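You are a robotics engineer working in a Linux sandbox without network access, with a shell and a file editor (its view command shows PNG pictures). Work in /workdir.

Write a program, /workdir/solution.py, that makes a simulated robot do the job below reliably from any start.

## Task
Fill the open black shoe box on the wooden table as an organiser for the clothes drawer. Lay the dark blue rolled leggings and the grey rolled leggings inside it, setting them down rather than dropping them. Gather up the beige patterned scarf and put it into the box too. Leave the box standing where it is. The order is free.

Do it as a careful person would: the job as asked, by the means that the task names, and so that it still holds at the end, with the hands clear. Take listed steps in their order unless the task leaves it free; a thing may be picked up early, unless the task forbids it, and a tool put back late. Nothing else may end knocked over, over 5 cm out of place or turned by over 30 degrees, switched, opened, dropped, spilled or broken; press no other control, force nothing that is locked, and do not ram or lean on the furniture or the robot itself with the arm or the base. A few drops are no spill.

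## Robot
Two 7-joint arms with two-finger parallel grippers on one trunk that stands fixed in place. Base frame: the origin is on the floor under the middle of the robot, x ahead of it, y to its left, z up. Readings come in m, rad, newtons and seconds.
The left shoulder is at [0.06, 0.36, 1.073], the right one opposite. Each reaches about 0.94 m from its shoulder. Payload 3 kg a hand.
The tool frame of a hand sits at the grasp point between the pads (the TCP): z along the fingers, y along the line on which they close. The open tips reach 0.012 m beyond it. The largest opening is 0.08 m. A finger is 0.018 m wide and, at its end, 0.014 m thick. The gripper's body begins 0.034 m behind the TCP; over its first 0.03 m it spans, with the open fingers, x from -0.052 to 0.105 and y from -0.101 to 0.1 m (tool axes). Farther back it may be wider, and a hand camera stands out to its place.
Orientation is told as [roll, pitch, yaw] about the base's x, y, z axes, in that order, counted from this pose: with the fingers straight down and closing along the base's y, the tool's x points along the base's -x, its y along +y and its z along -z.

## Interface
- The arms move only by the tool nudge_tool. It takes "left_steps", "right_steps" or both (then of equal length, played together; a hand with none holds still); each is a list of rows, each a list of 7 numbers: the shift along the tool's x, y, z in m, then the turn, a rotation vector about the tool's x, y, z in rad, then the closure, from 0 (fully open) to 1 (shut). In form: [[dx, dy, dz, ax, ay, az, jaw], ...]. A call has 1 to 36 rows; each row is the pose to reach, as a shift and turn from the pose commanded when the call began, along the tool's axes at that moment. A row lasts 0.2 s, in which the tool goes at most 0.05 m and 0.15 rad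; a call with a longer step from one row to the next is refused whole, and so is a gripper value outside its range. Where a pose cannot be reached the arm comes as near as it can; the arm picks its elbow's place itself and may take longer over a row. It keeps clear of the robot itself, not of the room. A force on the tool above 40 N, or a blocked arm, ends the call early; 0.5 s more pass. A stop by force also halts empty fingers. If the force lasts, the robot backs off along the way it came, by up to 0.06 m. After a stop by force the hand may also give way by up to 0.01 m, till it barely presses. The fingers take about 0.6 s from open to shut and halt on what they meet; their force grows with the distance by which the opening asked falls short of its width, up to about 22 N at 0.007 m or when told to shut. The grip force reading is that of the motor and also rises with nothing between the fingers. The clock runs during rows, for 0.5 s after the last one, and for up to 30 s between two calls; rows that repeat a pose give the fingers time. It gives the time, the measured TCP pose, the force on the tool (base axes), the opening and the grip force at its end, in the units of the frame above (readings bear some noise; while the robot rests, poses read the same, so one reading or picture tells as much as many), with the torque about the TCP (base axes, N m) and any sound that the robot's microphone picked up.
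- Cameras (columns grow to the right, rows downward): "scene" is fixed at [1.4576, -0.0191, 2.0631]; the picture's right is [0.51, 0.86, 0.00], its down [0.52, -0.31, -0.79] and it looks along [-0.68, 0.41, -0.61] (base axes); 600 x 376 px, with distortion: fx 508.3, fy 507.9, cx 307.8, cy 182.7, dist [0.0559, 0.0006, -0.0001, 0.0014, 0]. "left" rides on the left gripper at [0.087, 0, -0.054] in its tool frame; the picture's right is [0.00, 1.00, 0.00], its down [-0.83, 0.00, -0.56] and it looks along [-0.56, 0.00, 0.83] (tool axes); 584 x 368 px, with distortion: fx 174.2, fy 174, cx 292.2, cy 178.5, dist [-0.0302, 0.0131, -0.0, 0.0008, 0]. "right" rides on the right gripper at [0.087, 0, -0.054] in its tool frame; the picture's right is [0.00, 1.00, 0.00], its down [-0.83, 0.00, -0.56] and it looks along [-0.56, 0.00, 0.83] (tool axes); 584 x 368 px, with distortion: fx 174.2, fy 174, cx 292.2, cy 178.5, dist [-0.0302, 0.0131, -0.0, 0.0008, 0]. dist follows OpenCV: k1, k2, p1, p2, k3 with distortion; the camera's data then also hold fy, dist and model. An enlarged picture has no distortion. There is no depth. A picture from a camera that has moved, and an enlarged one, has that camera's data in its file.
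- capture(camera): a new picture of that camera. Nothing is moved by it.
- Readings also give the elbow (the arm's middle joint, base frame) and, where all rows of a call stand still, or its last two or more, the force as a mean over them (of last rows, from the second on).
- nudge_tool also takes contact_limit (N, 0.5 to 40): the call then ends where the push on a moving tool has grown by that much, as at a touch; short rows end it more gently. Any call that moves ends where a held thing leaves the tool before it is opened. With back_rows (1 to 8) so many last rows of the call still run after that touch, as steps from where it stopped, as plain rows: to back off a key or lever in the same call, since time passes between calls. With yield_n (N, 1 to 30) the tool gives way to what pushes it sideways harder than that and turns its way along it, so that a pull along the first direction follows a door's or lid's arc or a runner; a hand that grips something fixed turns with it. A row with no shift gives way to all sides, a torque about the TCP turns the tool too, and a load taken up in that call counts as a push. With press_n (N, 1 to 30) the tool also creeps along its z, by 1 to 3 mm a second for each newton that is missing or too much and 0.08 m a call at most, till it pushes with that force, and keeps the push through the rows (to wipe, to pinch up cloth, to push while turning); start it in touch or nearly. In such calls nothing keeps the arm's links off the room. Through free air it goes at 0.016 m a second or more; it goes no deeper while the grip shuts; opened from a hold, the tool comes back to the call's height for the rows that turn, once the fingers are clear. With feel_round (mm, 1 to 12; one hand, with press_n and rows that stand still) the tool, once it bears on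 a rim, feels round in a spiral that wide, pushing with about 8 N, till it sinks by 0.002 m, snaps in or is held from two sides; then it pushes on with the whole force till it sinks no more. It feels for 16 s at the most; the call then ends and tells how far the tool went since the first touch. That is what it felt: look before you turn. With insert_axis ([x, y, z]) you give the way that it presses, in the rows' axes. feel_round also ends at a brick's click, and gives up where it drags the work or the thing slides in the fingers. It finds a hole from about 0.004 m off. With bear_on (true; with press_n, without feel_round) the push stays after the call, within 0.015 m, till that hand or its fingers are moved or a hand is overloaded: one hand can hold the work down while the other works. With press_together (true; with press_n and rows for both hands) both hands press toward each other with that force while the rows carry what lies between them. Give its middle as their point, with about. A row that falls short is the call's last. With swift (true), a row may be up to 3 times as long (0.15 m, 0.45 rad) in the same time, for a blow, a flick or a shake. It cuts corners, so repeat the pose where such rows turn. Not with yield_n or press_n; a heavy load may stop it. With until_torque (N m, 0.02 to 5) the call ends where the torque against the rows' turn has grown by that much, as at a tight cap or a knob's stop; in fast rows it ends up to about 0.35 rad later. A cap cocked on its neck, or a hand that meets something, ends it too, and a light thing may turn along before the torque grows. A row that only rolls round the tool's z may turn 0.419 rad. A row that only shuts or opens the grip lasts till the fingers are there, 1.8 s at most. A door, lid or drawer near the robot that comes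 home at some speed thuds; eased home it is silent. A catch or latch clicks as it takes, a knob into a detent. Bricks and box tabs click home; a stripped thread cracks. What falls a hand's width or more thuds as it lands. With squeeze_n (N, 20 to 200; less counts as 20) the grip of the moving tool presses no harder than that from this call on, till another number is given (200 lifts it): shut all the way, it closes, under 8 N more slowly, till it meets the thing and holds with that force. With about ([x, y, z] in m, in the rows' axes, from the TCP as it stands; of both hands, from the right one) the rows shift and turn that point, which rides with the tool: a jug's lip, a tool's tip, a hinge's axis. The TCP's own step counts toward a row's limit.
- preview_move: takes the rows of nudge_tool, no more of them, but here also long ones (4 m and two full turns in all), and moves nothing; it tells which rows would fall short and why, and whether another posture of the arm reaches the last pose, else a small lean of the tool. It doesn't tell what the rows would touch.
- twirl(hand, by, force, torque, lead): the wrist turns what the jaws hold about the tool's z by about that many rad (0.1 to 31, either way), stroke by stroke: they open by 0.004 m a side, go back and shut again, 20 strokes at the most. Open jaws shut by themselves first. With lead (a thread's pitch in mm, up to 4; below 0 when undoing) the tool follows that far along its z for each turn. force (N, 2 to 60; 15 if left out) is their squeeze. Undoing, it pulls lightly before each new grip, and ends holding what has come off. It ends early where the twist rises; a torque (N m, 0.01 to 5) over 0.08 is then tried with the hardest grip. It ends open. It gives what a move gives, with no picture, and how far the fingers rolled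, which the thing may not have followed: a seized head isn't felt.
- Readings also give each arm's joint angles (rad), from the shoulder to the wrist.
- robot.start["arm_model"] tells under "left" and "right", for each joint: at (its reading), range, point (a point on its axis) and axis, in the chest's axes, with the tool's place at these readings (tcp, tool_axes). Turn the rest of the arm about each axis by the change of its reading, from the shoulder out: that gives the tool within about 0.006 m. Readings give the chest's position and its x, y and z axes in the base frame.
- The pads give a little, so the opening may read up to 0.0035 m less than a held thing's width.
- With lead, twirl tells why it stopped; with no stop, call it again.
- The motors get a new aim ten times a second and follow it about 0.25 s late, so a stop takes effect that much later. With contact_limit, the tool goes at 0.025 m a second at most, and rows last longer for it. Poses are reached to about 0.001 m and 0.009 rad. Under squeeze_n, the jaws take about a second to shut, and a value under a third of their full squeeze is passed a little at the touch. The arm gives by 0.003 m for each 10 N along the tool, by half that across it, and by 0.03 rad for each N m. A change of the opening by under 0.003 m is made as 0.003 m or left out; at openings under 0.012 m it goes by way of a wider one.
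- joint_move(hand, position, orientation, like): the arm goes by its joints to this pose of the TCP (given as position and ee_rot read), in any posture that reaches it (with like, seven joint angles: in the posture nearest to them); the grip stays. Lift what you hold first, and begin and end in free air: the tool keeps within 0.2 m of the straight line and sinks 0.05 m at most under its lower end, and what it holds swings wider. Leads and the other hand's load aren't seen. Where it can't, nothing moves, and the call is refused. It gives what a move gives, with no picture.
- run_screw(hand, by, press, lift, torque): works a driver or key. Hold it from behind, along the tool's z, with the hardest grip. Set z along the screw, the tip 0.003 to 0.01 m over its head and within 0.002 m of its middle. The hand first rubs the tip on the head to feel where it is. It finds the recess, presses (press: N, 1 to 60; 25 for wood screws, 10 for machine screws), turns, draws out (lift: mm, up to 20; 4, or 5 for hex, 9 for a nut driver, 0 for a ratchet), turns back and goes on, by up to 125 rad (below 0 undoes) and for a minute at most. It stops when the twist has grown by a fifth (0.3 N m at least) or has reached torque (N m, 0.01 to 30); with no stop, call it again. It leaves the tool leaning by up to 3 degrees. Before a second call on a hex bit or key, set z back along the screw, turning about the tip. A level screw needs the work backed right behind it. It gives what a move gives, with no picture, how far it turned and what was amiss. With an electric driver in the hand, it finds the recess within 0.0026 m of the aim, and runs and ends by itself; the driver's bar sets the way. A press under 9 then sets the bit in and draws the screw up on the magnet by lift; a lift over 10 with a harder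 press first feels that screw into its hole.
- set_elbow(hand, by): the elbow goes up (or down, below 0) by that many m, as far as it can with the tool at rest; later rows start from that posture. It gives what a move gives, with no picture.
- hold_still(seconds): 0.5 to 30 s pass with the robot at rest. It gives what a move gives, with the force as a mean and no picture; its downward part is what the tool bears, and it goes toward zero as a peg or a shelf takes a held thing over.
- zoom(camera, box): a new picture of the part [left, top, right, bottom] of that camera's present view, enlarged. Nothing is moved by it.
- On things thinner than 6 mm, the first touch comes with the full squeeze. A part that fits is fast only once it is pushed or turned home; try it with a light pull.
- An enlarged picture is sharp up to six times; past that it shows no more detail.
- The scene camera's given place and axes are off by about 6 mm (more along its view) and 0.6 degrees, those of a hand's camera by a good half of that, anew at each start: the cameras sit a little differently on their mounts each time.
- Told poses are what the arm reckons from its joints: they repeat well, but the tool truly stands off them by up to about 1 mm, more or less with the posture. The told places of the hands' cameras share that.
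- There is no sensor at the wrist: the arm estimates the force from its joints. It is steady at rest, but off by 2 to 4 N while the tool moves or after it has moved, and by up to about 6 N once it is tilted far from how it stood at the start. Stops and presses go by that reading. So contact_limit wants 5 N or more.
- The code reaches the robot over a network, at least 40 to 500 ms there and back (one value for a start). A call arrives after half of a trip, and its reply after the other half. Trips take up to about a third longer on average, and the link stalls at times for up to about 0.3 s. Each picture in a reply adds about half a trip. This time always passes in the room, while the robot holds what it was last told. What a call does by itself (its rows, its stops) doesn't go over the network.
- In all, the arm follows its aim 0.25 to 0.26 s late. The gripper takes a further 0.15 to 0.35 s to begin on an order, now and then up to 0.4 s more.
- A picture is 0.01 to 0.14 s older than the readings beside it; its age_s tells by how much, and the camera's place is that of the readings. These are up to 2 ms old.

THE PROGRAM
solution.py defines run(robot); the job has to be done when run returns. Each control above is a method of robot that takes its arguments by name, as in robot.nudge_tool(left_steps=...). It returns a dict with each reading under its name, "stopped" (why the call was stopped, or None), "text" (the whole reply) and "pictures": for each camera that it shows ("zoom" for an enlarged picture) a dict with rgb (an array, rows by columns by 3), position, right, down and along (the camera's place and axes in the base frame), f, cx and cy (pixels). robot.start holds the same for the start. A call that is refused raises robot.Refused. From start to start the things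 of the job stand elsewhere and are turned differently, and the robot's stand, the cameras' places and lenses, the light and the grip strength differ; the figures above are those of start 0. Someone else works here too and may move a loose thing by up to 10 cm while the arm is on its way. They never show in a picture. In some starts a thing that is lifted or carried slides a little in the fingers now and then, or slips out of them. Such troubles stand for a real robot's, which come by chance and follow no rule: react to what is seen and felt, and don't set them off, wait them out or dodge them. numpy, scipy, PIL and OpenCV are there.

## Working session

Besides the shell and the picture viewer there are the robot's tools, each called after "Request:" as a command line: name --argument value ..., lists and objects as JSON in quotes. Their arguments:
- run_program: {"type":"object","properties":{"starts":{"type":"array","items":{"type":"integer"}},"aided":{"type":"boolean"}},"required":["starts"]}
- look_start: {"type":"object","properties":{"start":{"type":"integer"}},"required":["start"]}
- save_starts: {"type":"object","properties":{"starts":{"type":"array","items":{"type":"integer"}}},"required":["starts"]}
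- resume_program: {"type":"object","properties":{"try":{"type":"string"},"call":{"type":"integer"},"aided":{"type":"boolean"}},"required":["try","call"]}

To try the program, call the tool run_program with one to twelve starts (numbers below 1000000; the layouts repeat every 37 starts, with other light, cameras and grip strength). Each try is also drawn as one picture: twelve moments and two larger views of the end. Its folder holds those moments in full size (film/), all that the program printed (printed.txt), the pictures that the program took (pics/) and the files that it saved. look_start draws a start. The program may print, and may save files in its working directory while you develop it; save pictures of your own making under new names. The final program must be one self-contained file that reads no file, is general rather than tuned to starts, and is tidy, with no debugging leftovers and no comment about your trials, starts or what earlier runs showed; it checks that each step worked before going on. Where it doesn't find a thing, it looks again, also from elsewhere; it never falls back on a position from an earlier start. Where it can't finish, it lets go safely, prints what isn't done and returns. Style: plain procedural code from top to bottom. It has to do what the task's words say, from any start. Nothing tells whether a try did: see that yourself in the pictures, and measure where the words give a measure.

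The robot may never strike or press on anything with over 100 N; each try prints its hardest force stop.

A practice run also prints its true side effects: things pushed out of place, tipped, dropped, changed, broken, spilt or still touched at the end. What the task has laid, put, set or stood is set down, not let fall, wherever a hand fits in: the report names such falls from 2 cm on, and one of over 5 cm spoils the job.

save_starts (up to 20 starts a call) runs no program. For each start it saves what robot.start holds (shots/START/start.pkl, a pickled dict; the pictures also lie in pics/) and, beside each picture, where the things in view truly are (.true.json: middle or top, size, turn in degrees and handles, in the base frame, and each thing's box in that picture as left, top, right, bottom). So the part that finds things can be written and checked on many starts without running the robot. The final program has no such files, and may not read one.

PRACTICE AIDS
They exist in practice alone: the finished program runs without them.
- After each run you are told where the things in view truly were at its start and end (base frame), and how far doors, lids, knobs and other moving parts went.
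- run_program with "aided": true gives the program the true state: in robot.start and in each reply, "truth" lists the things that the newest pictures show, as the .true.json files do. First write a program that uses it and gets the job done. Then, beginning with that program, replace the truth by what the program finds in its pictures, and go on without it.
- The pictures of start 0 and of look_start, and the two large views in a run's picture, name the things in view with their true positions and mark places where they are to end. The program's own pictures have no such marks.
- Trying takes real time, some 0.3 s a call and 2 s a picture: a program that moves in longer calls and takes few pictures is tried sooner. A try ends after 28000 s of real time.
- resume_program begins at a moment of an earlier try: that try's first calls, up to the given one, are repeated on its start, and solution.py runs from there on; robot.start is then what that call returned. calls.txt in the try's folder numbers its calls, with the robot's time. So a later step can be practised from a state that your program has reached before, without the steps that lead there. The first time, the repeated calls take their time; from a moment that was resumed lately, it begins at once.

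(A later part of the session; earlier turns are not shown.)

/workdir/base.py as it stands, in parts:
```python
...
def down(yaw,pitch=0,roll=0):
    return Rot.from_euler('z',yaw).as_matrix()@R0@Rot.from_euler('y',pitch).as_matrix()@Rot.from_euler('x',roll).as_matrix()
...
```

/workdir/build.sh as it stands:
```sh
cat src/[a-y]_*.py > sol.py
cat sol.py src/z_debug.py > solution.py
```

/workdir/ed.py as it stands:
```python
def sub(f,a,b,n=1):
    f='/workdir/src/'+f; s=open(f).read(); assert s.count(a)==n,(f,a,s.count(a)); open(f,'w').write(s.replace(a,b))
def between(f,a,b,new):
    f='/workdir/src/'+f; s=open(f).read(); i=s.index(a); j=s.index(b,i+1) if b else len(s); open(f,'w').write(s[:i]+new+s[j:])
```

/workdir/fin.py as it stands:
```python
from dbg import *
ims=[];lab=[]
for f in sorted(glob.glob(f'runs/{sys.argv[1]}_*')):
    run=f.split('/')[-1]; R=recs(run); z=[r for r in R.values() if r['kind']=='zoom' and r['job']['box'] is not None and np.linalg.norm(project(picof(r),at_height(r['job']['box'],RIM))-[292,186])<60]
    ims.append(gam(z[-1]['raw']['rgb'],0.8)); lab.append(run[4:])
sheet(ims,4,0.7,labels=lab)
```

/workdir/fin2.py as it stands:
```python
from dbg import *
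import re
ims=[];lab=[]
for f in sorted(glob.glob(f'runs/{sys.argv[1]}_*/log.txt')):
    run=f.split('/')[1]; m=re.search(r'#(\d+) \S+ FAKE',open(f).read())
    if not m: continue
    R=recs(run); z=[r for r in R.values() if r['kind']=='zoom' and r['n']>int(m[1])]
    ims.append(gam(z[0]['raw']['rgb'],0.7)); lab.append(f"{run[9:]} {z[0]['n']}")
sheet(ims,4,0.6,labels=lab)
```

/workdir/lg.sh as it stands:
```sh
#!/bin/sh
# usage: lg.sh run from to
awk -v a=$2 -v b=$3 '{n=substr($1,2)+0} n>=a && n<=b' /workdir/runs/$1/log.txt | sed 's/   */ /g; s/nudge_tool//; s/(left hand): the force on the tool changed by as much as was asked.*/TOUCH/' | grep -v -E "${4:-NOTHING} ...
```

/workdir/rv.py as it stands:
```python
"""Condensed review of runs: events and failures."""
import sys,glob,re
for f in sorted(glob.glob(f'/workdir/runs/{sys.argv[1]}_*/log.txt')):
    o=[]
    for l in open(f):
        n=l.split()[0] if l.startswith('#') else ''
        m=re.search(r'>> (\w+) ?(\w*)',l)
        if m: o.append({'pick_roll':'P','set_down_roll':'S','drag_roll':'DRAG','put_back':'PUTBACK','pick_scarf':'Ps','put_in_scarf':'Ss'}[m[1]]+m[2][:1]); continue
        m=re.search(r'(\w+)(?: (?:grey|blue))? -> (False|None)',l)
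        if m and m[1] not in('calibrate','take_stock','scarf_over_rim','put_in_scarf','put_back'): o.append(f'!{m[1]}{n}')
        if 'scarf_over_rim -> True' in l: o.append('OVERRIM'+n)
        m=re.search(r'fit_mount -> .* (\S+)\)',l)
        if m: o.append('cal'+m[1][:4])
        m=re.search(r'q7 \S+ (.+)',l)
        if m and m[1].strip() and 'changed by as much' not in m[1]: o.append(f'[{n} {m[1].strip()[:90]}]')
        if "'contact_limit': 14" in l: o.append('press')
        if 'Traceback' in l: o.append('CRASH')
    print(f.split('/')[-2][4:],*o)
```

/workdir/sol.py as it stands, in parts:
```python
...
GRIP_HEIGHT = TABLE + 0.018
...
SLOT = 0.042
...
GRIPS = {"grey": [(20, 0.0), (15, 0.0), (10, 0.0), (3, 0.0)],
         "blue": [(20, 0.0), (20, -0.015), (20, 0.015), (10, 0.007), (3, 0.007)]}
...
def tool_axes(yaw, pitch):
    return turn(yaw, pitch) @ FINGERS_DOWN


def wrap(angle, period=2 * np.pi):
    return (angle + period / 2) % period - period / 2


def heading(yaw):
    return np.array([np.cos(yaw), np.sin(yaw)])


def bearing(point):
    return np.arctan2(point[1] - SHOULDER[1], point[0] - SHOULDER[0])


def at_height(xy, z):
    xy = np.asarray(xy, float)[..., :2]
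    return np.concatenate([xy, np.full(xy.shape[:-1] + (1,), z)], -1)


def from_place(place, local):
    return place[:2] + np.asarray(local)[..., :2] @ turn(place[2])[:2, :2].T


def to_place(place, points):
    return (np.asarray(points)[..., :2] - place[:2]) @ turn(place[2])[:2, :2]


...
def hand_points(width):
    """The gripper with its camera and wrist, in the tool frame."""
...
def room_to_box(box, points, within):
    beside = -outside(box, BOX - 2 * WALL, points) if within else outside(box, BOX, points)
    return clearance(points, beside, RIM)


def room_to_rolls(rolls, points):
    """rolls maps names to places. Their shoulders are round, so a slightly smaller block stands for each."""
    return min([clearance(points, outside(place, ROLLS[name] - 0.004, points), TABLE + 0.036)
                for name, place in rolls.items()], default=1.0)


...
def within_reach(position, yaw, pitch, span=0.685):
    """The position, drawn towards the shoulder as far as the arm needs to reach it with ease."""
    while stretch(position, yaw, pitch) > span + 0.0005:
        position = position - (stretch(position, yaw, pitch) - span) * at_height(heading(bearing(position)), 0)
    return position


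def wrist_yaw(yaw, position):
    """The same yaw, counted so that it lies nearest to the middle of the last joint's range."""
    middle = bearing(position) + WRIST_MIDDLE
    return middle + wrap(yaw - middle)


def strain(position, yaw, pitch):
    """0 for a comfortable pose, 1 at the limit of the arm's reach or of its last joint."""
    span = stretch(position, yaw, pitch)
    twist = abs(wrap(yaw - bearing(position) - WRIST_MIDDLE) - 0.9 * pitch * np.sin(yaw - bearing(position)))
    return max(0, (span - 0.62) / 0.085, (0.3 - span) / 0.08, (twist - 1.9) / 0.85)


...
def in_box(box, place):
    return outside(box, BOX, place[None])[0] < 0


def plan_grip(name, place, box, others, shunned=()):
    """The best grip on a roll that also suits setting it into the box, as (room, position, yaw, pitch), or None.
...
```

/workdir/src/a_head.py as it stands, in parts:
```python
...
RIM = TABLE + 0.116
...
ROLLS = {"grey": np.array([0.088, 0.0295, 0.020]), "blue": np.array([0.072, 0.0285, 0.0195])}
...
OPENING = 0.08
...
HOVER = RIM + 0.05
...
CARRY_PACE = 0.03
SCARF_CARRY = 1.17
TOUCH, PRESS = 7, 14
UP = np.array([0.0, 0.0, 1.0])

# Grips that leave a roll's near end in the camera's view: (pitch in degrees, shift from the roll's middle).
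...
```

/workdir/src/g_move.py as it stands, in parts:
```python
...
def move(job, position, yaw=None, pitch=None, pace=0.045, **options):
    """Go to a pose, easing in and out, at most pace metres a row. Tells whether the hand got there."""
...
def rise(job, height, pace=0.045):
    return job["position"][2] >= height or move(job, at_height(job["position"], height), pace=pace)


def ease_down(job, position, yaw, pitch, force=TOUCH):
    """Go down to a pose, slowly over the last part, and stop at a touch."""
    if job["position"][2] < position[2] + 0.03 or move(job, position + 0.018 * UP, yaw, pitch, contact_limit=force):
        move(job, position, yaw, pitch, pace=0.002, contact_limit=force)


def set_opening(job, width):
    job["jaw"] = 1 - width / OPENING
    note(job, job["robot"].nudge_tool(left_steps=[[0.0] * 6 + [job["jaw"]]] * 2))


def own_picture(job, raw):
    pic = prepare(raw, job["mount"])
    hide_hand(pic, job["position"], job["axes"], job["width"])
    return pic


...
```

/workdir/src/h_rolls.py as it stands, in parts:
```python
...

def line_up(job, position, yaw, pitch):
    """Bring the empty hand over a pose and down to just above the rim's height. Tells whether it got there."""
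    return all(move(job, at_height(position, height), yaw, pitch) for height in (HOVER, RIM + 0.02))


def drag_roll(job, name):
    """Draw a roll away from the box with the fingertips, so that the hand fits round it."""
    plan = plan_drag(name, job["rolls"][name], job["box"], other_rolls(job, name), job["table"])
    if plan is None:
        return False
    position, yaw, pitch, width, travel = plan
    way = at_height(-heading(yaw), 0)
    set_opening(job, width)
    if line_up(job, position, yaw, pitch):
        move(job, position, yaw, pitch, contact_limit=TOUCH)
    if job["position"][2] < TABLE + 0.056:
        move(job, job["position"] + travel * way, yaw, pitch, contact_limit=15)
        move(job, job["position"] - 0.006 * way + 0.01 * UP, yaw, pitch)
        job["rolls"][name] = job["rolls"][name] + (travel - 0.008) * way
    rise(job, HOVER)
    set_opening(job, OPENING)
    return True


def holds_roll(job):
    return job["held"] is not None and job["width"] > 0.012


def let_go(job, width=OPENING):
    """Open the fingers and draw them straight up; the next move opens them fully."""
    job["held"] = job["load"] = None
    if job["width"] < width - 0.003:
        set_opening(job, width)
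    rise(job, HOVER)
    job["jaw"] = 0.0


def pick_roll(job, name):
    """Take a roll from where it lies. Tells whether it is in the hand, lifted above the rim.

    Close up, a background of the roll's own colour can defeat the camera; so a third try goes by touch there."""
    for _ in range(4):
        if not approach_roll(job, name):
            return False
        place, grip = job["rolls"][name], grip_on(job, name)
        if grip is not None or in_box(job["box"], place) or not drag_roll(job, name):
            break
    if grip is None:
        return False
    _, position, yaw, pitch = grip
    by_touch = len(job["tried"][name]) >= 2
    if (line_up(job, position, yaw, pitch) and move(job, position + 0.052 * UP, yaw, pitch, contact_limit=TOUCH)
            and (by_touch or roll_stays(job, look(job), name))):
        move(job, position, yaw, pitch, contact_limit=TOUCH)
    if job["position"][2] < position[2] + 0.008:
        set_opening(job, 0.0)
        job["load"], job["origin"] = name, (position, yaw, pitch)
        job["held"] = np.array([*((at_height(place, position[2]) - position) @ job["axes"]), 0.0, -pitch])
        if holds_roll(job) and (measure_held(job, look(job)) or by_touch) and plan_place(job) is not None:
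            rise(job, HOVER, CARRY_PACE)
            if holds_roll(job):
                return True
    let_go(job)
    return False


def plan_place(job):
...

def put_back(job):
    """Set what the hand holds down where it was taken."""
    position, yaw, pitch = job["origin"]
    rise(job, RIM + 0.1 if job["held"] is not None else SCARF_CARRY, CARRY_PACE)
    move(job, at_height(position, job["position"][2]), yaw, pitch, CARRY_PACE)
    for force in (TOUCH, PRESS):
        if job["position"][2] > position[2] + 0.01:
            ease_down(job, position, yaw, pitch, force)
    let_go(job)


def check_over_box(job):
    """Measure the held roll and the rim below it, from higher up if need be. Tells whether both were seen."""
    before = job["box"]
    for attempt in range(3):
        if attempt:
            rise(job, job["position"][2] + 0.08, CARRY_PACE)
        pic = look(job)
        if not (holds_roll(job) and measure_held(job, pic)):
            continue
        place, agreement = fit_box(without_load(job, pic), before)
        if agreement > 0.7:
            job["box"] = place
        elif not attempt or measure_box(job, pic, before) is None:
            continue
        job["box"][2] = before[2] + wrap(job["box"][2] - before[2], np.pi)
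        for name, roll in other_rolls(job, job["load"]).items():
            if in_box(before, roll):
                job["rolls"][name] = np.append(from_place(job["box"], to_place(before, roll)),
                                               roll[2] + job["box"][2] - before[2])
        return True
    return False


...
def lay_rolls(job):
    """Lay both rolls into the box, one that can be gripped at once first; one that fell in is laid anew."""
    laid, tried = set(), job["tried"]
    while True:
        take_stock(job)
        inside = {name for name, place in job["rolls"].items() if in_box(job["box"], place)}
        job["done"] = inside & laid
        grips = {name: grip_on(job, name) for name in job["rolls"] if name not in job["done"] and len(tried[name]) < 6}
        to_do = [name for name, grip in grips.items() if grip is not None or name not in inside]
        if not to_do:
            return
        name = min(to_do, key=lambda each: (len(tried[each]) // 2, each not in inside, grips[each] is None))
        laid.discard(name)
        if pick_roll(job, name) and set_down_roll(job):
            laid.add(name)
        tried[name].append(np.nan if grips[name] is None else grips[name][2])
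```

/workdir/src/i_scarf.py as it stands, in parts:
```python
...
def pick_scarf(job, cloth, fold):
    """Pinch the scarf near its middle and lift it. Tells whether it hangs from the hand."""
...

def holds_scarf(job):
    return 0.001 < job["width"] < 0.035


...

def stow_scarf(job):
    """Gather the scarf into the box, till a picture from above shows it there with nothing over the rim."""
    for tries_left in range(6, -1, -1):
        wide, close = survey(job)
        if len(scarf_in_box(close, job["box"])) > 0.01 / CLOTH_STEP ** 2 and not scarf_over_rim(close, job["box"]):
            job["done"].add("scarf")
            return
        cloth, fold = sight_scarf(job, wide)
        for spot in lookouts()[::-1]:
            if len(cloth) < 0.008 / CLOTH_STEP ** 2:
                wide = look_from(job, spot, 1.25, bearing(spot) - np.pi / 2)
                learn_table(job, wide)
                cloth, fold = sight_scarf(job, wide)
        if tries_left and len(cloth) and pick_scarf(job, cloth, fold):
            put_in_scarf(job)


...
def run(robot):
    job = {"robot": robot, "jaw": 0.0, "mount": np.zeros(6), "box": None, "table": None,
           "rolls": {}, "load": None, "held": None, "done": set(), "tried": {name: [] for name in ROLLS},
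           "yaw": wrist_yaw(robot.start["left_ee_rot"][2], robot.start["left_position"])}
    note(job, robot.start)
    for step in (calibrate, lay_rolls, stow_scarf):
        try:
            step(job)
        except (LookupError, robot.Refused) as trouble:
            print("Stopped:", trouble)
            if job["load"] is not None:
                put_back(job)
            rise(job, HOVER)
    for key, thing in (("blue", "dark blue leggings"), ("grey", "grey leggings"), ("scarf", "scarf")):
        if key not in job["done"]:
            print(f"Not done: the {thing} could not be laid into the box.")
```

View /workdir/start0/pics/000_scene.png

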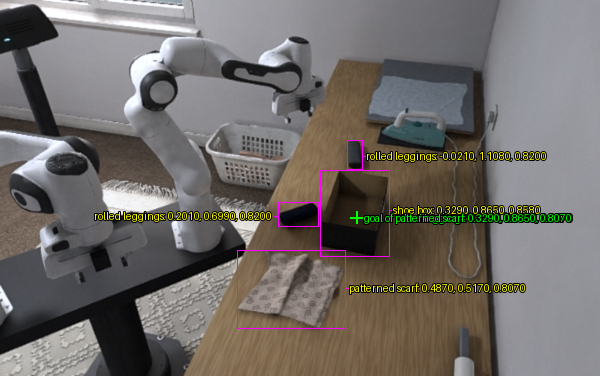

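```bash
cd /workdir; cat > e1.py <<'EOF'
from ed import *
sub('a_head.py','SCARF_CARRY = 1.17\n','SCARF_CARRY, SCARF_HIGH = 1.17, 1.31\n')
between('i_scarf.py','def holds_scarf','def stow_scarf','''def high_pose(spot):
    """A pose high over a spot, the fingers leaning outwards for a longer reach."""
    yaw, pitch = wrist_yaw(bearing(spot), spot), -np.radians(30)
    return within_reach(at_height(spot, SCARF_HIGH), yaw, pitch), yaw, pitch


def put_in_scarf(job, may_hang_long):
    """Lower the hanging scarf into the box, its wide side along the box, and let go of it low down."""
    box = job["box"]
    above = at_height(box, SCARF_CARRY)
    yaw = min((wrist_yaw(box[2] + flip, box) for flip in (0, np.pi)),
              key=lambda each: strain(above, each, 0) + 0.05 * abs(each - job["yaw"]))
    way = [high_pose(job["position"]), high_pose(box)] if may_hang_long else []
    for pose in way + [(within_reach(above, yaw, 0.0), yaw, 0.0)]:
        if holds_scarf(job):
            move(job, *pose, CARRY_PACE)
    if holds_scarf(job) and move(job, at_height(box, HOVER), yaw, 0.0, 0.02):
        move(job, at_height(box, RIM - 0.028), yaw, 0.0, contact_limit=TOUCH)
        let_go(job)
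    else:
        put_back(job)


''')
sub('i_scarf.py','    for tries_left in range(6, -1, -1):\n','    for tries in range(TRIES + 1):\n')
sub('i_scarf.py','''        if tries_left and len(cloth) and pick_scarf(job, cloth, fold):
            put_in_scarf(job)''','''        if tries < TRIES and len(cloth) and pick_scarf(job, cloth, fold):
            put_in_scarf(job, may_hang_long=tries > 0)''')
sub('a_head.py','TOUCH, PRESS = 7, 14\n','TOUCH, PRESS = 7, 14\nTRIES = 6\n')
sub('h_rolls.py','len(tried[name]) < 6}','len(tried[name]) < TRIES}')
# shared handling helpers move to the section on moving
between('h_rolls.py','def holds_roll','def pick_roll','')
between('h_rolls.py','def line_up','def drag_roll','')
between('h_rolls.py','def put_back','def check_over_box','')
sub('h_rolls.py','''    if holds_roll(job):
        put_back(job)
    else:
        let_go(job)
    return False
''','''    put_back(job)
    return False
''')
sub('g_move.py','def own_picture','''def line_up(job, position, yaw, pitch):
    """Bring the empty hand over a pose and down to just above the rim's height. Tells whether it got there."""
    return all(move(job, at_height(position, height), yaw, pitch) for height in (HOVER, RIM + 0.02))


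def holds_roll(job):
    return job["load"] in ROLLS and job["width"] > 0.012


def holds_scarf(job):
    return job["load"] == "scarf" and 0.001 < job["width"] < 0.035


def let_go(job, width=OPENING):
    """Open the fingers and draw them straight up; the next move opens them fully."""
    job["held"] = job["load"] = None
    if job["width"] < width - 0.003:
        set_opening(job, width)
    rise(job, HOVER)
    job["jaw"] = 0.0


def put_back(job):
    """Set what the hand still holds down where it was taken, and let go."""
    if holds_roll(job) or holds_scarf(job):
        position, yaw, pitch = job["origin"]
        height = max(job["position"][2], RIM + 0.1 if holds_roll(job) else SCARF_CARRY)
        rise(job, height, CARRY_PACE)
        move(job, within_reach(at_height(position, height), yaw, pitch), yaw, pitch, CARRY_PACE)
        move(job, at_height(position, HOVER), yaw, pitch, CARRY_PACE)
        for force in (TOUCH, PRESS):
            if job["position"][2] > position[2] + 0.01:
                ease_down(job, position, yaw, pitch, force)
    let_go(job)


def own_picture''')
sub('i_scarf.py','''            if job["load"] is not None:
                put_back(job)
            rise(job, HOVER)
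''','''            put_back(job)
''')
EOF
python3 e1.py; sh build.sh; python3 -c "import sol"; python3 rv.py 009; ./lg.sh 009_start135 30 75 'TRUE (scarf|box)|candidates' | head -70
```

```text
start131 cal0.38 Pg S [#27 heard=thud] !set_down_roll#30 Pb S Ps Ss
start132 cal0.06 Pg S [#28 stopped in row 2 (left hand): the held thing left the tool; the commanded pose is now the ] !set_down_roll#30 Pb S Ps Ss
start135 cal0.05 Pg S !set_down_roll#31 Pb !roll_stays#44 !pick_roll#45 Pb S !lower_roll#67 !lower_roll#73 Ps Ss
start137 cal0.08 Pg S Pb !roll_stays#45 !pick_roll#46 Pb S [#65 heard=thud] !set_down_roll#68 Ps Ss
start140 cal0.23 Pg S Pb S !set_down_roll#53 Ps Ss
start142 cal0.06 Pg S Pb S !set_down_roll#56 Pb S Ps Ss
start143 cal0.15 Pg S Pb S Ps Ss Ps Ss
start144 cal0.26 Pg S Pb !roll_stays#44 !pick_roll#45 Pb S Ps Ss OVERRIM#91 Ps Ss
start145 cal0.62 Pg S Pb S Ps Ss Ps Ss OVERRIM#95 Ps Ss OVERRIM#111 Ps Ss OVERRIM#127 Ps Ss OVERRIM#143 Ps Ss OVERRIM#160
start147 cal0.12 Pg S Pb S Ps Ss
start148 cal0.13 Pg S Pb S Ps Ss
start153 cal0.33 Pg S Pb S Ps !pick_scarf#73 Ps Ss
#30 t53.7  [0.442, 0.7828, 0.9547] [-0.002, 0.342, 2.775] w 0.08 g 0.0 F [-1.1, 1.1, -0.1] q7 1.585 
#31 t54.9  [0.4421, 0.7835, 0.9666] [-0.002, 0.342, 2.775] w 0.08 g 0.0 F [0.2, -0.9, -0.6] q7 1.59 
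#31 t54.9 set_down_roll -> False 
#32 t59.8  [0.4218, 0.7592, 1.1083] [-0.009, 0.344, 0.229] w 0.08 g 0.1 F [-0.5, -0.6, 0.3] q7 -0.443 
#33 t64.6  [0.4048, 0.7344, 1.2493] [-0.002, 0.354, -2.313] w 0.08 g 0.1 F [-0.1, 0.4, -0.8] q7 -3.215 
#35 t64.6 fit_box -> ([0.446 0.781 0.703] 1.000) 
#35 t64.6 survey -> ({pic} {pic}) [0.446 0.781 0.703] 
#36 t64.6 fit_roll grey -> ([0.442 0.779 0.824 2.743 0.000] 1.000 1.000) 
#37 t64.6 fit_roll blue -> ([0.235 0.980 0.821 2.327 -0.011] 1.000 1.000) 
#37 t64.6 take_stock -> None {grey:[0.442 0.779 2.743] blue:[0.235 0.980 2.327]} 
#37 t64.6 >> pick_roll blue
#38 t71.8  [0.3193, 0.857, 1.1074] [0.002, 0.354, 0.011] w 0.08 g 0.0 F [0.0, -1.6, 1.4] q7 -0.862 
#39 t76.5  [0.2342, 0.9802, 0.966] [0.004, 0.353, 2.323] w 0.08 g 0.0 F [0.0, 0.5, 0.5] q7 0.883 
#40 t76.5 fit_roll blue -> ([0.233 0.981 0.819 2.326 0.003] 1.000 1.000) 
#40 t76.5 fit_roll blue -> ([0.233 0.981 0.819 2.326 0.003] 1.000 1.000) 
#40 t76.5 box_stands -> True 
#40 t76.5 approach_roll blue -> True 
#41 t78.1  [0.2335, 0.9804, 0.9657] [-0.004, 0.347, 2.328] w 0.08 g 0.0 F [-0.7, 1.4, 0.2] q7 0.883 
#42 t79.3  [0.2335, 0.98, 0.9362] [-0.004, 0.347, 2.328] w 0.08 g 0.0 F [0.1, -0.8, 1.1] q7 0.867 
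#43 t82.6  {'contact_limit': 7} [0.233, 0.9813, 0.8696] [0.004, 0.353, 2.321] w 0.08 g 0.0 F [0.3, 1.5, 1.2] q7 0.846 
#43 t82.6 TRUE blue [0.201, 0.892, 0.82] 137.0 0 [0.8, 0.839]
#44 t82.6 roll_stays blue -> False 
#45 t84.5  [0.2331, 0.9802, 0.9665] [0.004, 0.349, 2.325] w 0.08 g 0.0 F [0.2, -0.8, -0.7] q7 0.89 
#45 t84.5 pick_roll blue -> False 
#46 t89.2  [0.3182, 0.8582, 1.1081] [-0.002, 0.347, 0.0] w 0.08 g 0.1 F [-0.7, -0.2, 0.6] q7 -0.878 
#47 t93.8  [0.4038, 0.7351, 1.2496] [-0.002, 0.347, -2.307] w 0.08 g 0.0 F [1.4, 1.7, -0.7] q7 -3.218 
#49 t93.8 fit_box -> ([0.446 0.781 0.703] 1.000) 
#49 t93.8 survey -> ({pic} {pic}) [0.446 0.781 0.703] 
#50 t93.8 fit_roll grey -> ([0.442 0.779 0.824 2.741 0.001] 1.000 1.000) 
#51 t93.8 fit_roll blue -> ([0.201 0.893 0.821 2.390 -0.007] 1.000 1.000) 
#51 t93.8 take_stock -> None {grey:[0.442 0.779 2.741] blue:[0.201 0.893 2.390]} 
#51 t93.8 >> pick_roll blue
#52 t101.0  [0.3031, 0.815, 1.1064] [0.002, 0.347, 0.045] w 0.08 g 0.1 F [0.3, 0.4, 0.4] q7 -0.855 
#53 t105.6  [0.2015, 0.8924, 0.9668] [0.001, 0.351, 2.384] w 0.08 g 0.1 F [-0.1, -0.4, 1.4] q7 0.876 
#54 t105.6 fit_roll blue -> ([0.200 0.893 0.819 2.392 0.004] 1.000 1.000) 
#54 t105.6 fit_roll blue -> ([0.200 0.893 0.819 2.393 0.004] 1.000 1.000) 
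#54 t105.6 box_stands -> True 
#54 t105.6 approach_roll blue -> True 
#55 t107.2  [0.1994, 0.8928, 0.9653] [0.002, 0.351, 2.391] w 0.08 g 0.1 F [0.2, -0.2, 0.7] q7 0.878 
#56 t108.4  [0.1997, 0.8944, 0.9363] [-0.003, 0.347, 2.396] w 0.08 g 0.2 F [0.4, -0.2, 1.0] q7 0.871 
#57 t111.7  {'contact_limit': 7} [0.199, 0.893, 0.8697] [-0.003, 0.347, 2.396] w 0.08 g 0.1 F [1.4, -0.5, 0.5] q7 0.862 
#58 t111.7 roll_stays blue -> True 
#59 t114.7  {'contact_limit': 7} [0.1998, 0.8939, 0.8188] [0.003, 0.351, 2.39] w 0.08 g 0.1 F [1.2, -0.4, 0.2] q7 0.848 
#60 t116.8  [0.2001, 0.8938, 0.8191] [0.005, 0.353, 2.391] w 0.0446 g 23.4 F [1.2, 0.4, 3.2] q7 0.848 
#61 t116.8 fit_roll blue -> ([0.200 0.893 0.824 2.391 -0.022] 1.000 1.000) 
#61 t116.8 measure_held -> True [0.002 0.001 -0.004 -0.000 -0.375] [0.200 0.893 0.824 2.391 -0.022]
#61 t116.8 plan_set_down blue -> ([0.418 0.751 0.819] 2.272 0.349) 
#62 t119.3  [0.2, 0.8927, 0.9655] [-0.002, 0.349, 2.389] w 0.0446 g 23.7 F [-1.4, -0.4, -2.7] q7 0.874 
#62 t119.3 TRUE blue [0.202, 0.892, 0.966] 136.0 0 [0.946, 0.986]
#62 t119.3 pick_roll blue -> True 
#62 t119.3 >> set_down_roll
#62 t119.3 plan_set_down blue -> ([0.418 0.751 0.819] 2.275 0.349) 
#63 t122.4  [0.4174, 0.7507, 0.9568] [-0.003, 0.353, 2.276] w 0.0446 g 23.0 F [-0.3, 0.7, -1.1] q7 1.143 
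#63 t122.4 TRUE blue [0.419, 0.749, 0.957] 130.0 0 [0.938, 0.977]
#64 t122.4 fit_roll blue -> ([0.418 0.750 0.962 2.273 -0.009] 1.000 1.000) 
#64 t122.4 measure_held -> True [0.002 0.000 -0.004 -0.003 -0.362] [0.418 0.750 0.962 2.273 -0.009]
#64 t122.4 fit_box -> ([0.446 0.782 0.702] 0.985) 
#64 t122.4 check_over_box -> True [0.446 0.782 0.702] 
#64 t122.4 plan_set_down blue -> ([0.414 0.755 0.819] 2.277 0.349) 
#65 t124.1  [0.4144, 0.756, 0.9556] [0.002, 0.346, 2.278] w 0.0446 g 22.9 F [0.6, -0.5, -1.1] q7 1.148 
#65 t124.1 TRUE blue [0.416, 0.755, 0.956] 130.0 0 [0.936, 0.977]
#66 t129.0  {'contact_limit': 7} [0.4138, 0.7554, 0.8589] [0.003, 0.347, 2.278] w 0.0442 g 22.2 F [0.9, -1.3, -0.4] q7 1.14 stopped in row 4 TOUCH
#66 t129.0 TRUE blue [0.416, 0.754, 0.859] 130.0 6 [0.832, 0.886]
#67 t129.0 fit_roll blue -> ([0.414 0.755 0.865 2.275 -0.073] 1.000 1.000) 
#67 t129.0 measure_held -> True [0.002 0.000 -0.005 -0.003 -0.420] [0.414 0.755 0.865 2.275 -0.073]
#67 t129.0 lower_roll -> False 
#67 t129.0 plan_set_down blue -> ([0.417 0.752 0.818] 2.275 0.393) 
#68 t131.3  [0.4132, 0.755, 0.955] [-0.003, 0.353, 2.276] w 0.0442 g 22.1 F [0.9, 0.2, -1.7] q7 1.126 
#68 t131.3 TRUE blue [0.415, 0.754, 0.955] 130.0 6 [0.928, 0.981]
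#69 t132.6  [0.4171, 0.7518, 0.9603] [0.0, 0.386, 2.271] w 0.0442 g 22.8 F [-0.5, 0.7, -1.3] q7 1.108 
```

```bash
cd /workdir; cat > e2.py <<'EOF'
from ed import *
between('f_plan.py','def plan_grip','def plan_drag','''def plan_grip(name, place, box, others, shunned=()):
    """The best grip on a roll that also suits setting it into the box, as (room, position, yaw, pitch), or None.

    The other way round is preferred to a yaw that is among the shunned ones. In the box, where the hand has
    little room to turn, it may grip askew: the closing fingers straighten the roll."""
    hand, inside = hand_points(OPENING), in_box(box, place)
    skews = (0, -0.12, 0.12, -0.24, 0.24, -0.36, 0.36) if inside else (0,)
    best, best_score = None, -np.inf
    for flip, skew, (pitch, shift) in itertools.product((0, np.pi), skews, GRIPS[name]):
        yaw = wrist_yaw(place[2] + flip + skew, place)
        position = at_height(place[:2] + shift * heading(yaw - skew), GRIP_HEIGHT + 0.004 * inside)
        points = position + hand @ tool_axes(yaw, np.radians(pitch)).T
        room = min(room_to_box(box, points, inside), room_to_rolls(others, points) + 0.004)
        effort = strain(position, yaw, np.radians(pitch))
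        score = (min(room, 0.016) - 0.15 * abs(shift) - 0.0001 * abs(pitch - 20) - 0.02 * abs(skew) - 0.004 * effort
                 - 0.008 * sum(abs(wrap(yaw - each)) < 0.5 for each in shunned))
        if room > 0.005 and effort < 1 and score > best_score:
            best, best_score = (room, position, yaw, np.radians(pitch)), score
    return best


''')
between('i_scarf.py','    for key, thing in ((','','''    for key, thing in (("blue", "dark blue leggings"), ("grey", "grey leggings"), ("scarf", "scarf")):
        if key in job["done"]:
            continue
        if key in job["rolls"] and in_box(job["box"], job["rolls"][key]):
            print(f"Not done: the {thing} fell into the box and could not be laid anew.")
        else:
            print(f"Not done: the {thing} could not be put into the box.")
''')
EOF
python3 e2.py; sh build.sh
cat > t22.py <<'EOF'
from sol import *
box=np.array([0.446,0.781,0.703])
for name in ROLLS:
    print(name)
    for sk in (0,10,20,30,40):
        print(sk,[int(plan_grip(name,np.append(from_place(box,[x,0.003]),box[2]+np.pi/2+np.radians(sk)),box,{}) is not None) for x in (0,0.02,0.03,0.04,0.045,0.05,0.055,0.06,0.07)])
EOF
python3 t22.py
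```

```text
grey
0 [1, 1, 1, 1, 1, 0, 0, 0, 0]
10 [1, 1, 1, 1, 1, 0, 0, 0, 0]
20 [1, 1, 1, 1, 1, 0, 0, 0, 0]
30 [1, 1, 1, 1, 1, 0, 0, 0, 0]
40 [0, 0, 0, 0, 0, 0, 0, 0, 0]
blue
0 [1, 1, 1, 1, 1, 0, 0, 0, 0]
10 [1, 1, 1, 1, 1, 0, 0, 0, 0]
20 [1, 1, 1, 1, 1, 0, 0, 0, 0]
30 [1, 1, 1, 1, 1, 0, 0, 0, 0]
40 [1, 1, 1, 0, 0, 0, 0, 0, 0]
```

```bash
cd /workdir; cat > e3.py <<'EOF'
from ed import *
sub('f_plan.py','''    little room to turn, it may grip askew: the closing fingers straighten the roll."""
    hand, inside = hand_points(OPENING), in_box(box, place)
    skews = (0, -0.12, 0.12, -0.24, 0.24, -0.36, 0.36) if inside else (0,)
''','''    little room, it may grip askew and off the middle: the closing fingers bring the roll into line."""
    hand, inside = hand_points(OPENING), in_box(box, place)
    middle, skews = place[:2], (0,)
    if inside:
        along = to_place(box, place)[0]
        middle = middle - np.clip(along - np.clip(along, -SLOT, SLOT), -0.01, 0.01) * heading(box[2])
        skews = (0, -0.12, 0.12, -0.24, 0.24, -0.36, 0.36)
''')
sub('f_plan.py','position = at_height(place[:2] + shift * heading(yaw - skew)','position = at_height(middle + shift * heading(yaw - skew)')
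EOF
python3 e3.py; sh build.sh; python3 t22.py
# starts: 182=34, 174=26, 167=19, 172=24, 179=31, 168=20, 169=21, 177=29
python3 mktest.py 34:scarf:0.06 26:scarf:0.0 19:scarf:0.03 24:roll1:-0.09 31:roll1:-0.08 20:roll2:-0.08 21:roll2:-0.075 29:scarf:0.02
```

```text
grey
0 [1, 1, 1, 1, 1, 1, 1, 0, 0]
10 [1, 1, 1, 1, 1, 1, 1, 0, 0]
20 [1, 1, 1, 1, 1, 1, 1, 0, 0]
30 [1, 1, 1, 1, 1, 1, 1, 0, 0]
40 [0, 0, 0, 0, 0, 0, 0, 0, 0]
blue
0 [1, 1, 1, 1, 1, 1, 1, 0, 0]
10 [1, 1, 1, 1, 1, 1, 1, 0, 0]
20 [1, 1, 1, 1, 1, 1, 1, 0, 0]
30 [1, 1, 1, 1, 1, 1, 1, 0, 0]
40 [1, 1, 1, 0, 0, 0, 0, 0, 0]
```

Request:
run_program --starts '[182,174,167,172,179,168,169,177]' --aided true

```text
start 182: the program ran to its end; ended at 196 s after 97 calls; force stops 0; side effects: none; picture: runs/010_start182/film.png
truly, at the start (base frame, m): rolled leggings middle [-0.019, 0.879, 0.82], turned -139.0 degrees; shoe box middle [0.201, 0.757, 0.858], turned -114.0 degrees; rolled leggings middle [-0.029, 1.118, 0.82], turned -31.0 degrees; patterned scarf middle [0.452, 0.553, 0.807], its own corners (two of the hem, then the upper outer ends) [[0.472, 0.734, 0.801], [0.27, 0.545, 0.819], [0.44, 0.357, 0.806], [0.628, 0.537, 0.803]], the middle of its top edge [0.519, 0.446, 0.811], 34% lying open
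truly, at the end (base frame, m): rolled leggings middle [0.189, 0.717, 0.824], turned -24.0 degrees; shoe box middle [0.201, 0.757, 0.858], turned -114.0 degrees; rolled leggings middle [0.218, 0.798, 0.824], turned -23.0 degrees; patterned scarf middle [0.197, 0.741, 0.854], its own corners (two of the hem, then the upper outer ends) [[0.117, 0.72, 0.805], [0.264, 0.69, 0.874], [0.29, 0.83, 0.829], [0.264, 0.802, 0.84]], the middle of its top edge [0.275, 0.828, 0.879], 15% lying open
truly, parts that move: iron heat dial turns from 0 (shut) to 270 (open) degrees: 0 at the start, 0 to 0 on the way, 0 at the end

start 174: the program ran to its end; ended at 264 s after 129 calls; force stops 0; side effects: none; picture: runs/010_start174/film.png
truly, at the start (base frame, m): rolled leggings middle [0.135, 0.923, 0.82], turned -136.0 degrees; shoe box middle [0.402, 1.013, 0.858], turned 160.0 degrees; rolled leggings middle [0.073, 1.054, 0.82], turned 140.0 degrees; patterned scarf middle [0.594, 0.623, 0.807], its own corners (two of the hem, then the upper outer ends) [[0.613, 0.805, 0.801], [0.412, 0.615, 0.819], [0.581, 0.428, 0.806], [0.77, 0.607, 0.803]], the middle of its top edge [0.66, 0.516, 0.811], 34% lying open
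truly, at the end (base frame, m): rolled leggings middle [0.444, 1.002, 0.824], turned 68.0 degrees; shoe box middle [0.402, 1.011, 0.858], turned 160.0 degrees; rolled leggings middle [0.364, 1.025, 0.824], turned 70.0 degrees; patterned scarf middle [0.392, 1.001, 0.863], its own corners (two of the hem, then the upper outer ends) [[0.319, 0.996, 0.832], [0.409, 1.0, 0.891], [0.45, 1.01, 0.845], [0.398, 0.922, 0.824]], the middle of its top edge [0.374, 1.033, 0.853], 15% lying open

start 167: the program ran to its end; ended at 304 s after 141 calls; force stops 0; side effects: none; picture: runs/010_start167/film.png
truly, at the start (base frame, m): rolled leggings middle [0.117, 0.907, 0.82], turned -114.0 degrees; shoe box middle [0.366, 1.029, 0.858], turned -18.0 degrees; rolled leggings middle [0.017, 1.123, 0.82], turned 39.0 degrees; patterned scarf middle [0.523, 0.623, 0.807], its own corners (two of the hem, then the upper outer ends) [[0.543, 0.805, 0.801], [0.341, 0.615, 0.819], [0.51, 0.428, 0.806], [0.699, 0.607, 0.803]], the middle of its top edge [0.589, 0.516, 0.811], 34% lying open
truly, at the end (base frame, m): rolled leggings middle [0.409, 1.022, 0.824], turned 71.0 degrees; shoe box middle [0.368, 1.03, 0.858], turned -18.0 degrees; rolled leggings middle [0.34, 1.042, 0.824], turned 77.0 degrees; patterned scarf middle [0.341, 1.039, 0.859], its own corners (two of the hem, then the upper outer ends) [[0.44, 0.962, 0.819], [0.332, 1.08, 0.858], [0.358, 1.129, 0.84], [0.276, 1.034, 0.805]], the middle of its top edge [0.285, 1.117, 0.841], 15% lying open

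start 172: the program ran to its end; ended at 445 s after 236 calls; force stops 0; side effects: none; picture: runs/010_start172/film.png
truly, at the start (base frame, m): rolled leggings middle [0.235, 0.98, 0.82], turned 133.0 degrees; shoe box middle [0.446, 0.781, 0.858], turned 40.0 degrees; rolled leggings middle [0.008, 0.994, 0.82], turned -30.0 degrees; patterned scarf middle [0.664, 0.552, 0.807], its own corners (two of the hem, then the upper outer ends) [[0.684, 0.734, 0.801], [0.482, 0.545, 0.819], [0.652, 0.357, 0.806], [0.84, 0.537, 0.803]], the middle of its top edge [0.731, 0.446, 0.811], 34% lying open
truly, at the end (base frame, m): rolled leggings middle [0.472, 0.812, 0.824], turned 129.0 degrees; shoe box middle [0.444, 0.784, 0.858], turned 40.0 degrees; rolled leggings middle [0.413, 0.757, 0.824], turned -47.0 degrees; patterned scarf middle [0.448, 0.784, 0.853], its own corners (two of the hem, then the upper outer ends) [[0.346, 0.719, 0.805], [0.417, 0.696, 0.828], [0.59, 0.829, 0.805], [0.475, 0.878, 0.82]], the middle of its top edge [0.556, 0.827, 0.856], 15% lying open

start 179: the program ran to its end; ended at 151 s after 81 calls; force stops 0; side effects: leggings was dropped, not set down; picture: runs/010_start179/film.png
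truly, at the start (base frame, m): rolled leggings middle [0.222, 0.894, 0.82], turned -128.0 degrees; shoe box middle [0.532, 0.825, 0.858], turned 128.0 degrees; rolled leggings middle [0.021, 1.006, 0.82], turned 106.0 degrees; patterned scarf middle [0.664, 0.553, 0.807], its own corners (two of the hem, then the upper outer ends) [[0.684, 0.734, 0.801], [0.482, 0.545, 0.819], [0.652, 0.357, 0.806], [0.84, 0.537, 0.803]], the middle of its top edge [0.731, 0.446, 0.811], 34% lying open
truly, at the end (base frame, m): rolled leggings middle [0.552, 0.788, 0.824], turned -142.0 degrees; shoe box middle [0.529, 0.824, 0.858], turned 128.0 degrees; rolled leggings middle [0.482, 0.881, 0.824], turned 42.0 degrees; patterned scarf middle [0.535, 0.826, 0.858], its own corners (two of the hem, then the upper outer ends) [[0.533, 0.875, 0.825], [0.45, 0.839, 0.843], [0.578, 0.7, 0.81], [0.598, 0.777, 0.821]], the middle of its top edge [0.595, 0.726, 0.864], 16% lying open
Not done: the grey leggings fell into the box and could not be laid anew.

start 168: the program ran to its end; ended at 152 s after 79 calls; force stops 0; side effects: leggings was dropped, not set down; picture: runs/010_start168/film.png
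truly, at the start (base frame, m): rolled leggings middle [0.426, 0.965, 0.82], turned 10.0 degrees; shoe box middle [0.372, 0.713, 0.858], turned 148.0 degrees; rolled leggings middle [0.128, 0.872, 0.82], turned -33.0 degrees; patterned scarf middle [0.664, 0.552, 0.807], its own corners (two of the hem, then the upper outer ends) [[0.684, 0.734, 0.801], [0.482, 0.545, 0.819], [0.652, 0.357, 0.806], [0.84, 0.537, 0.803]], the middle of its top edge [0.731, 0.446, 0.811], 34% lying open
truly, at the end (base frame, m): rolled leggings middle [0.394, 0.718, 0.824], turned 54.0 degrees; shoe box middle [0.368, 0.715, 0.858], turned 149.0 degrees; rolled leggings middle [0.333, 0.737, 0.824], turned -121.0 degrees; patterned scarf middle [0.394, 0.713, 0.852], its own corners (two of the hem, then the upper outer ends) [[0.309, 0.792, 0.83], [0.288, 0.68, 0.842], [0.497, 0.699, 0.805], [0.467, 0.753, 0.821]], the middle of its top edge [0.498, 0.703, 0.814], 15% lying open
Not done: the dark blue leggings fell into the box and could not be laid anew.

start 169: the program ran to its end; ended at 205 s after 127 calls; force stops 0; side effects: none; picture: runs/010_start169/film.png
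truly, at the start (base frame, m): rolled leggings middle [0.248, 1.029, 0.82], turned 78.0 degrees; shoe box middle [0.371, 0.745, 0.858], turned -128.0 degrees; rolled leggings middle [0.027, 1.043, 0.82], turned -168.0 degrees; patterned scarf middle [0.594, 0.552, 0.807], its own corners (two of the hem, then the upper outer ends) [[0.613, 0.734, 0.801], [0.412, 0.545, 0.819], [0.581, 0.357, 0.806], [0.77, 0.537, 0.803]], the middle of its top edge [0.66, 0.446, 0.811], 34% lying open
truly, at the end (base frame, m): rolled leggings middle [0.408, 0.771, 0.824], turned -38.0 degrees; shoe box middle [0.37, 0.746, 0.858], turned -128.0 degrees; rolled leggings middle [0.343, 0.714, 0.824], turned 143.0 degrees; patterned scarf middle [0.367, 0.754, 0.858], its own corners (two of the hem, then the upper outer ends) [[0.28, 0.679, 0.805], [0.38, 0.654, 0.835], [0.482, 0.815, 0.805], [0.368, 0.836, 0.829]], the middle of its top edge [0.426, 0.853, 0.859], 14% lying open
truly, parts that move: iron heat dial turns from 0 (shut) to 270 (open) degrees: 0 at the start, 0 to 0 on the way, 0 at the end

start 177: the program ran to its end; ended at 188 s after 101 calls; force stops 0; side effects: none; picture: runs/010_start177/film.png
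truly, at the start (base frame, m): rolled leggings middle [0.372, 0.989, 0.82], turned 67.0 degrees; shoe box middle [0.419, 0.754, 0.858], turned 56.0 degrees; rolled leggings middle [0.034, 1.083, 0.82], turned -84.0 degrees; patterned scarf middle [0.664, 0.552, 0.807], its own corners (two of the hem, then the upper outer ends) [[0.684, 0.734, 0.801], [0.482, 0.545, 0.819], [0.652, 0.357, 0.806], [0.84, 0.537, 0.803]], the middle of its top edge [0.731, 0.446, 0.811], 34% lying open
truly, at the end (base frame, m): rolled leggings middle [0.391, 0.722, 0.824], turned -35.0 degrees; shoe box middle [0.419, 0.754, 0.858], turned 56.0 degrees; rolled leggings middle [0.444, 0.79, 0.824], turned -34.0 degrees; patterned scarf middle [0.395, 0.712, 0.862], its own corners (two of the hem, then the upper outer ends) [[0.417, 0.729, 0.864], [0.322, 0.774, 0.806], [0.397, 0.682, 0.818], [0.398, 0.79, 0.838]], the middle of its top edge [0.471, 0.701, 0.828], 11% lying open
truly, parts that move: iron heat dial turns from 0 (shut) to 270 (open) degrees: 0 at the start, 0 to 0 on the way, 0 at the end
```

```bash
cd /workdir; python3 rv.py 010; python3 fin2.py 010; cp pics/a.png pics/b.png; python3 fin.py 010
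```

```text
start167 cal0.12 Pg S Pb S Ps Ss PUTBACK Ps !box_stands#90 !pick_scarf#90 Ps Ss OVERRIM#114 Ps !pick_scarf#118 OVERRIM#121 Ps Ss
start168 cal0.04 Pg S Pb S [#50 heard=thud] PUTBACK !set_down_roll#53 Ps Ss
start169 cal0.04 Pg !roll_stays#21 !pick_roll#22 Pg S Pb S [#62 heard=thud] PUTBACK !set_down_roll#65 Pb S !lower_roll#88 Ps Ss
start172 cal0.12 Pg !roll_stays#22 !pick_roll#23 Pg S [#42 heard=thud] PUTBACK !set_down_roll#45 Pb S !lower_roll#67 !lower_roll#73 !lower_roll#79 !lower_roll#85 PUTBACK !set_down_roll#92 Pb S !lower_roll#114 !lower_roll#120 !lower_roll#126 !lower_roll#132 PUTBACK !set_down_roll#139 Pg !measure_held#153 S !measure_held#156 !measure_held#158 !measure_held#160 !check_over_box#160 PUTBACK !set_down_roll#166 Pg S Pb S Ps Ss
start174 cal0.06 Pg S Pb S Ps Ss PUTBACK OVERRIM#82 Ps !plan_pinch#86 !pick_scarf#86 OVERRIM#89 Ps Ss OVERRIM#109 Ps Ss
start177 cal0.13 Pg S Pb S Ps Ss PUTBACK Ps Ss
start179 cal0.05 Pg S PUTBACK !set_down_roll#31 Pb S Ps Ss
start182 cal0.10 Pg S Pb S Ps Ss PUTBACK Ps Ss
```

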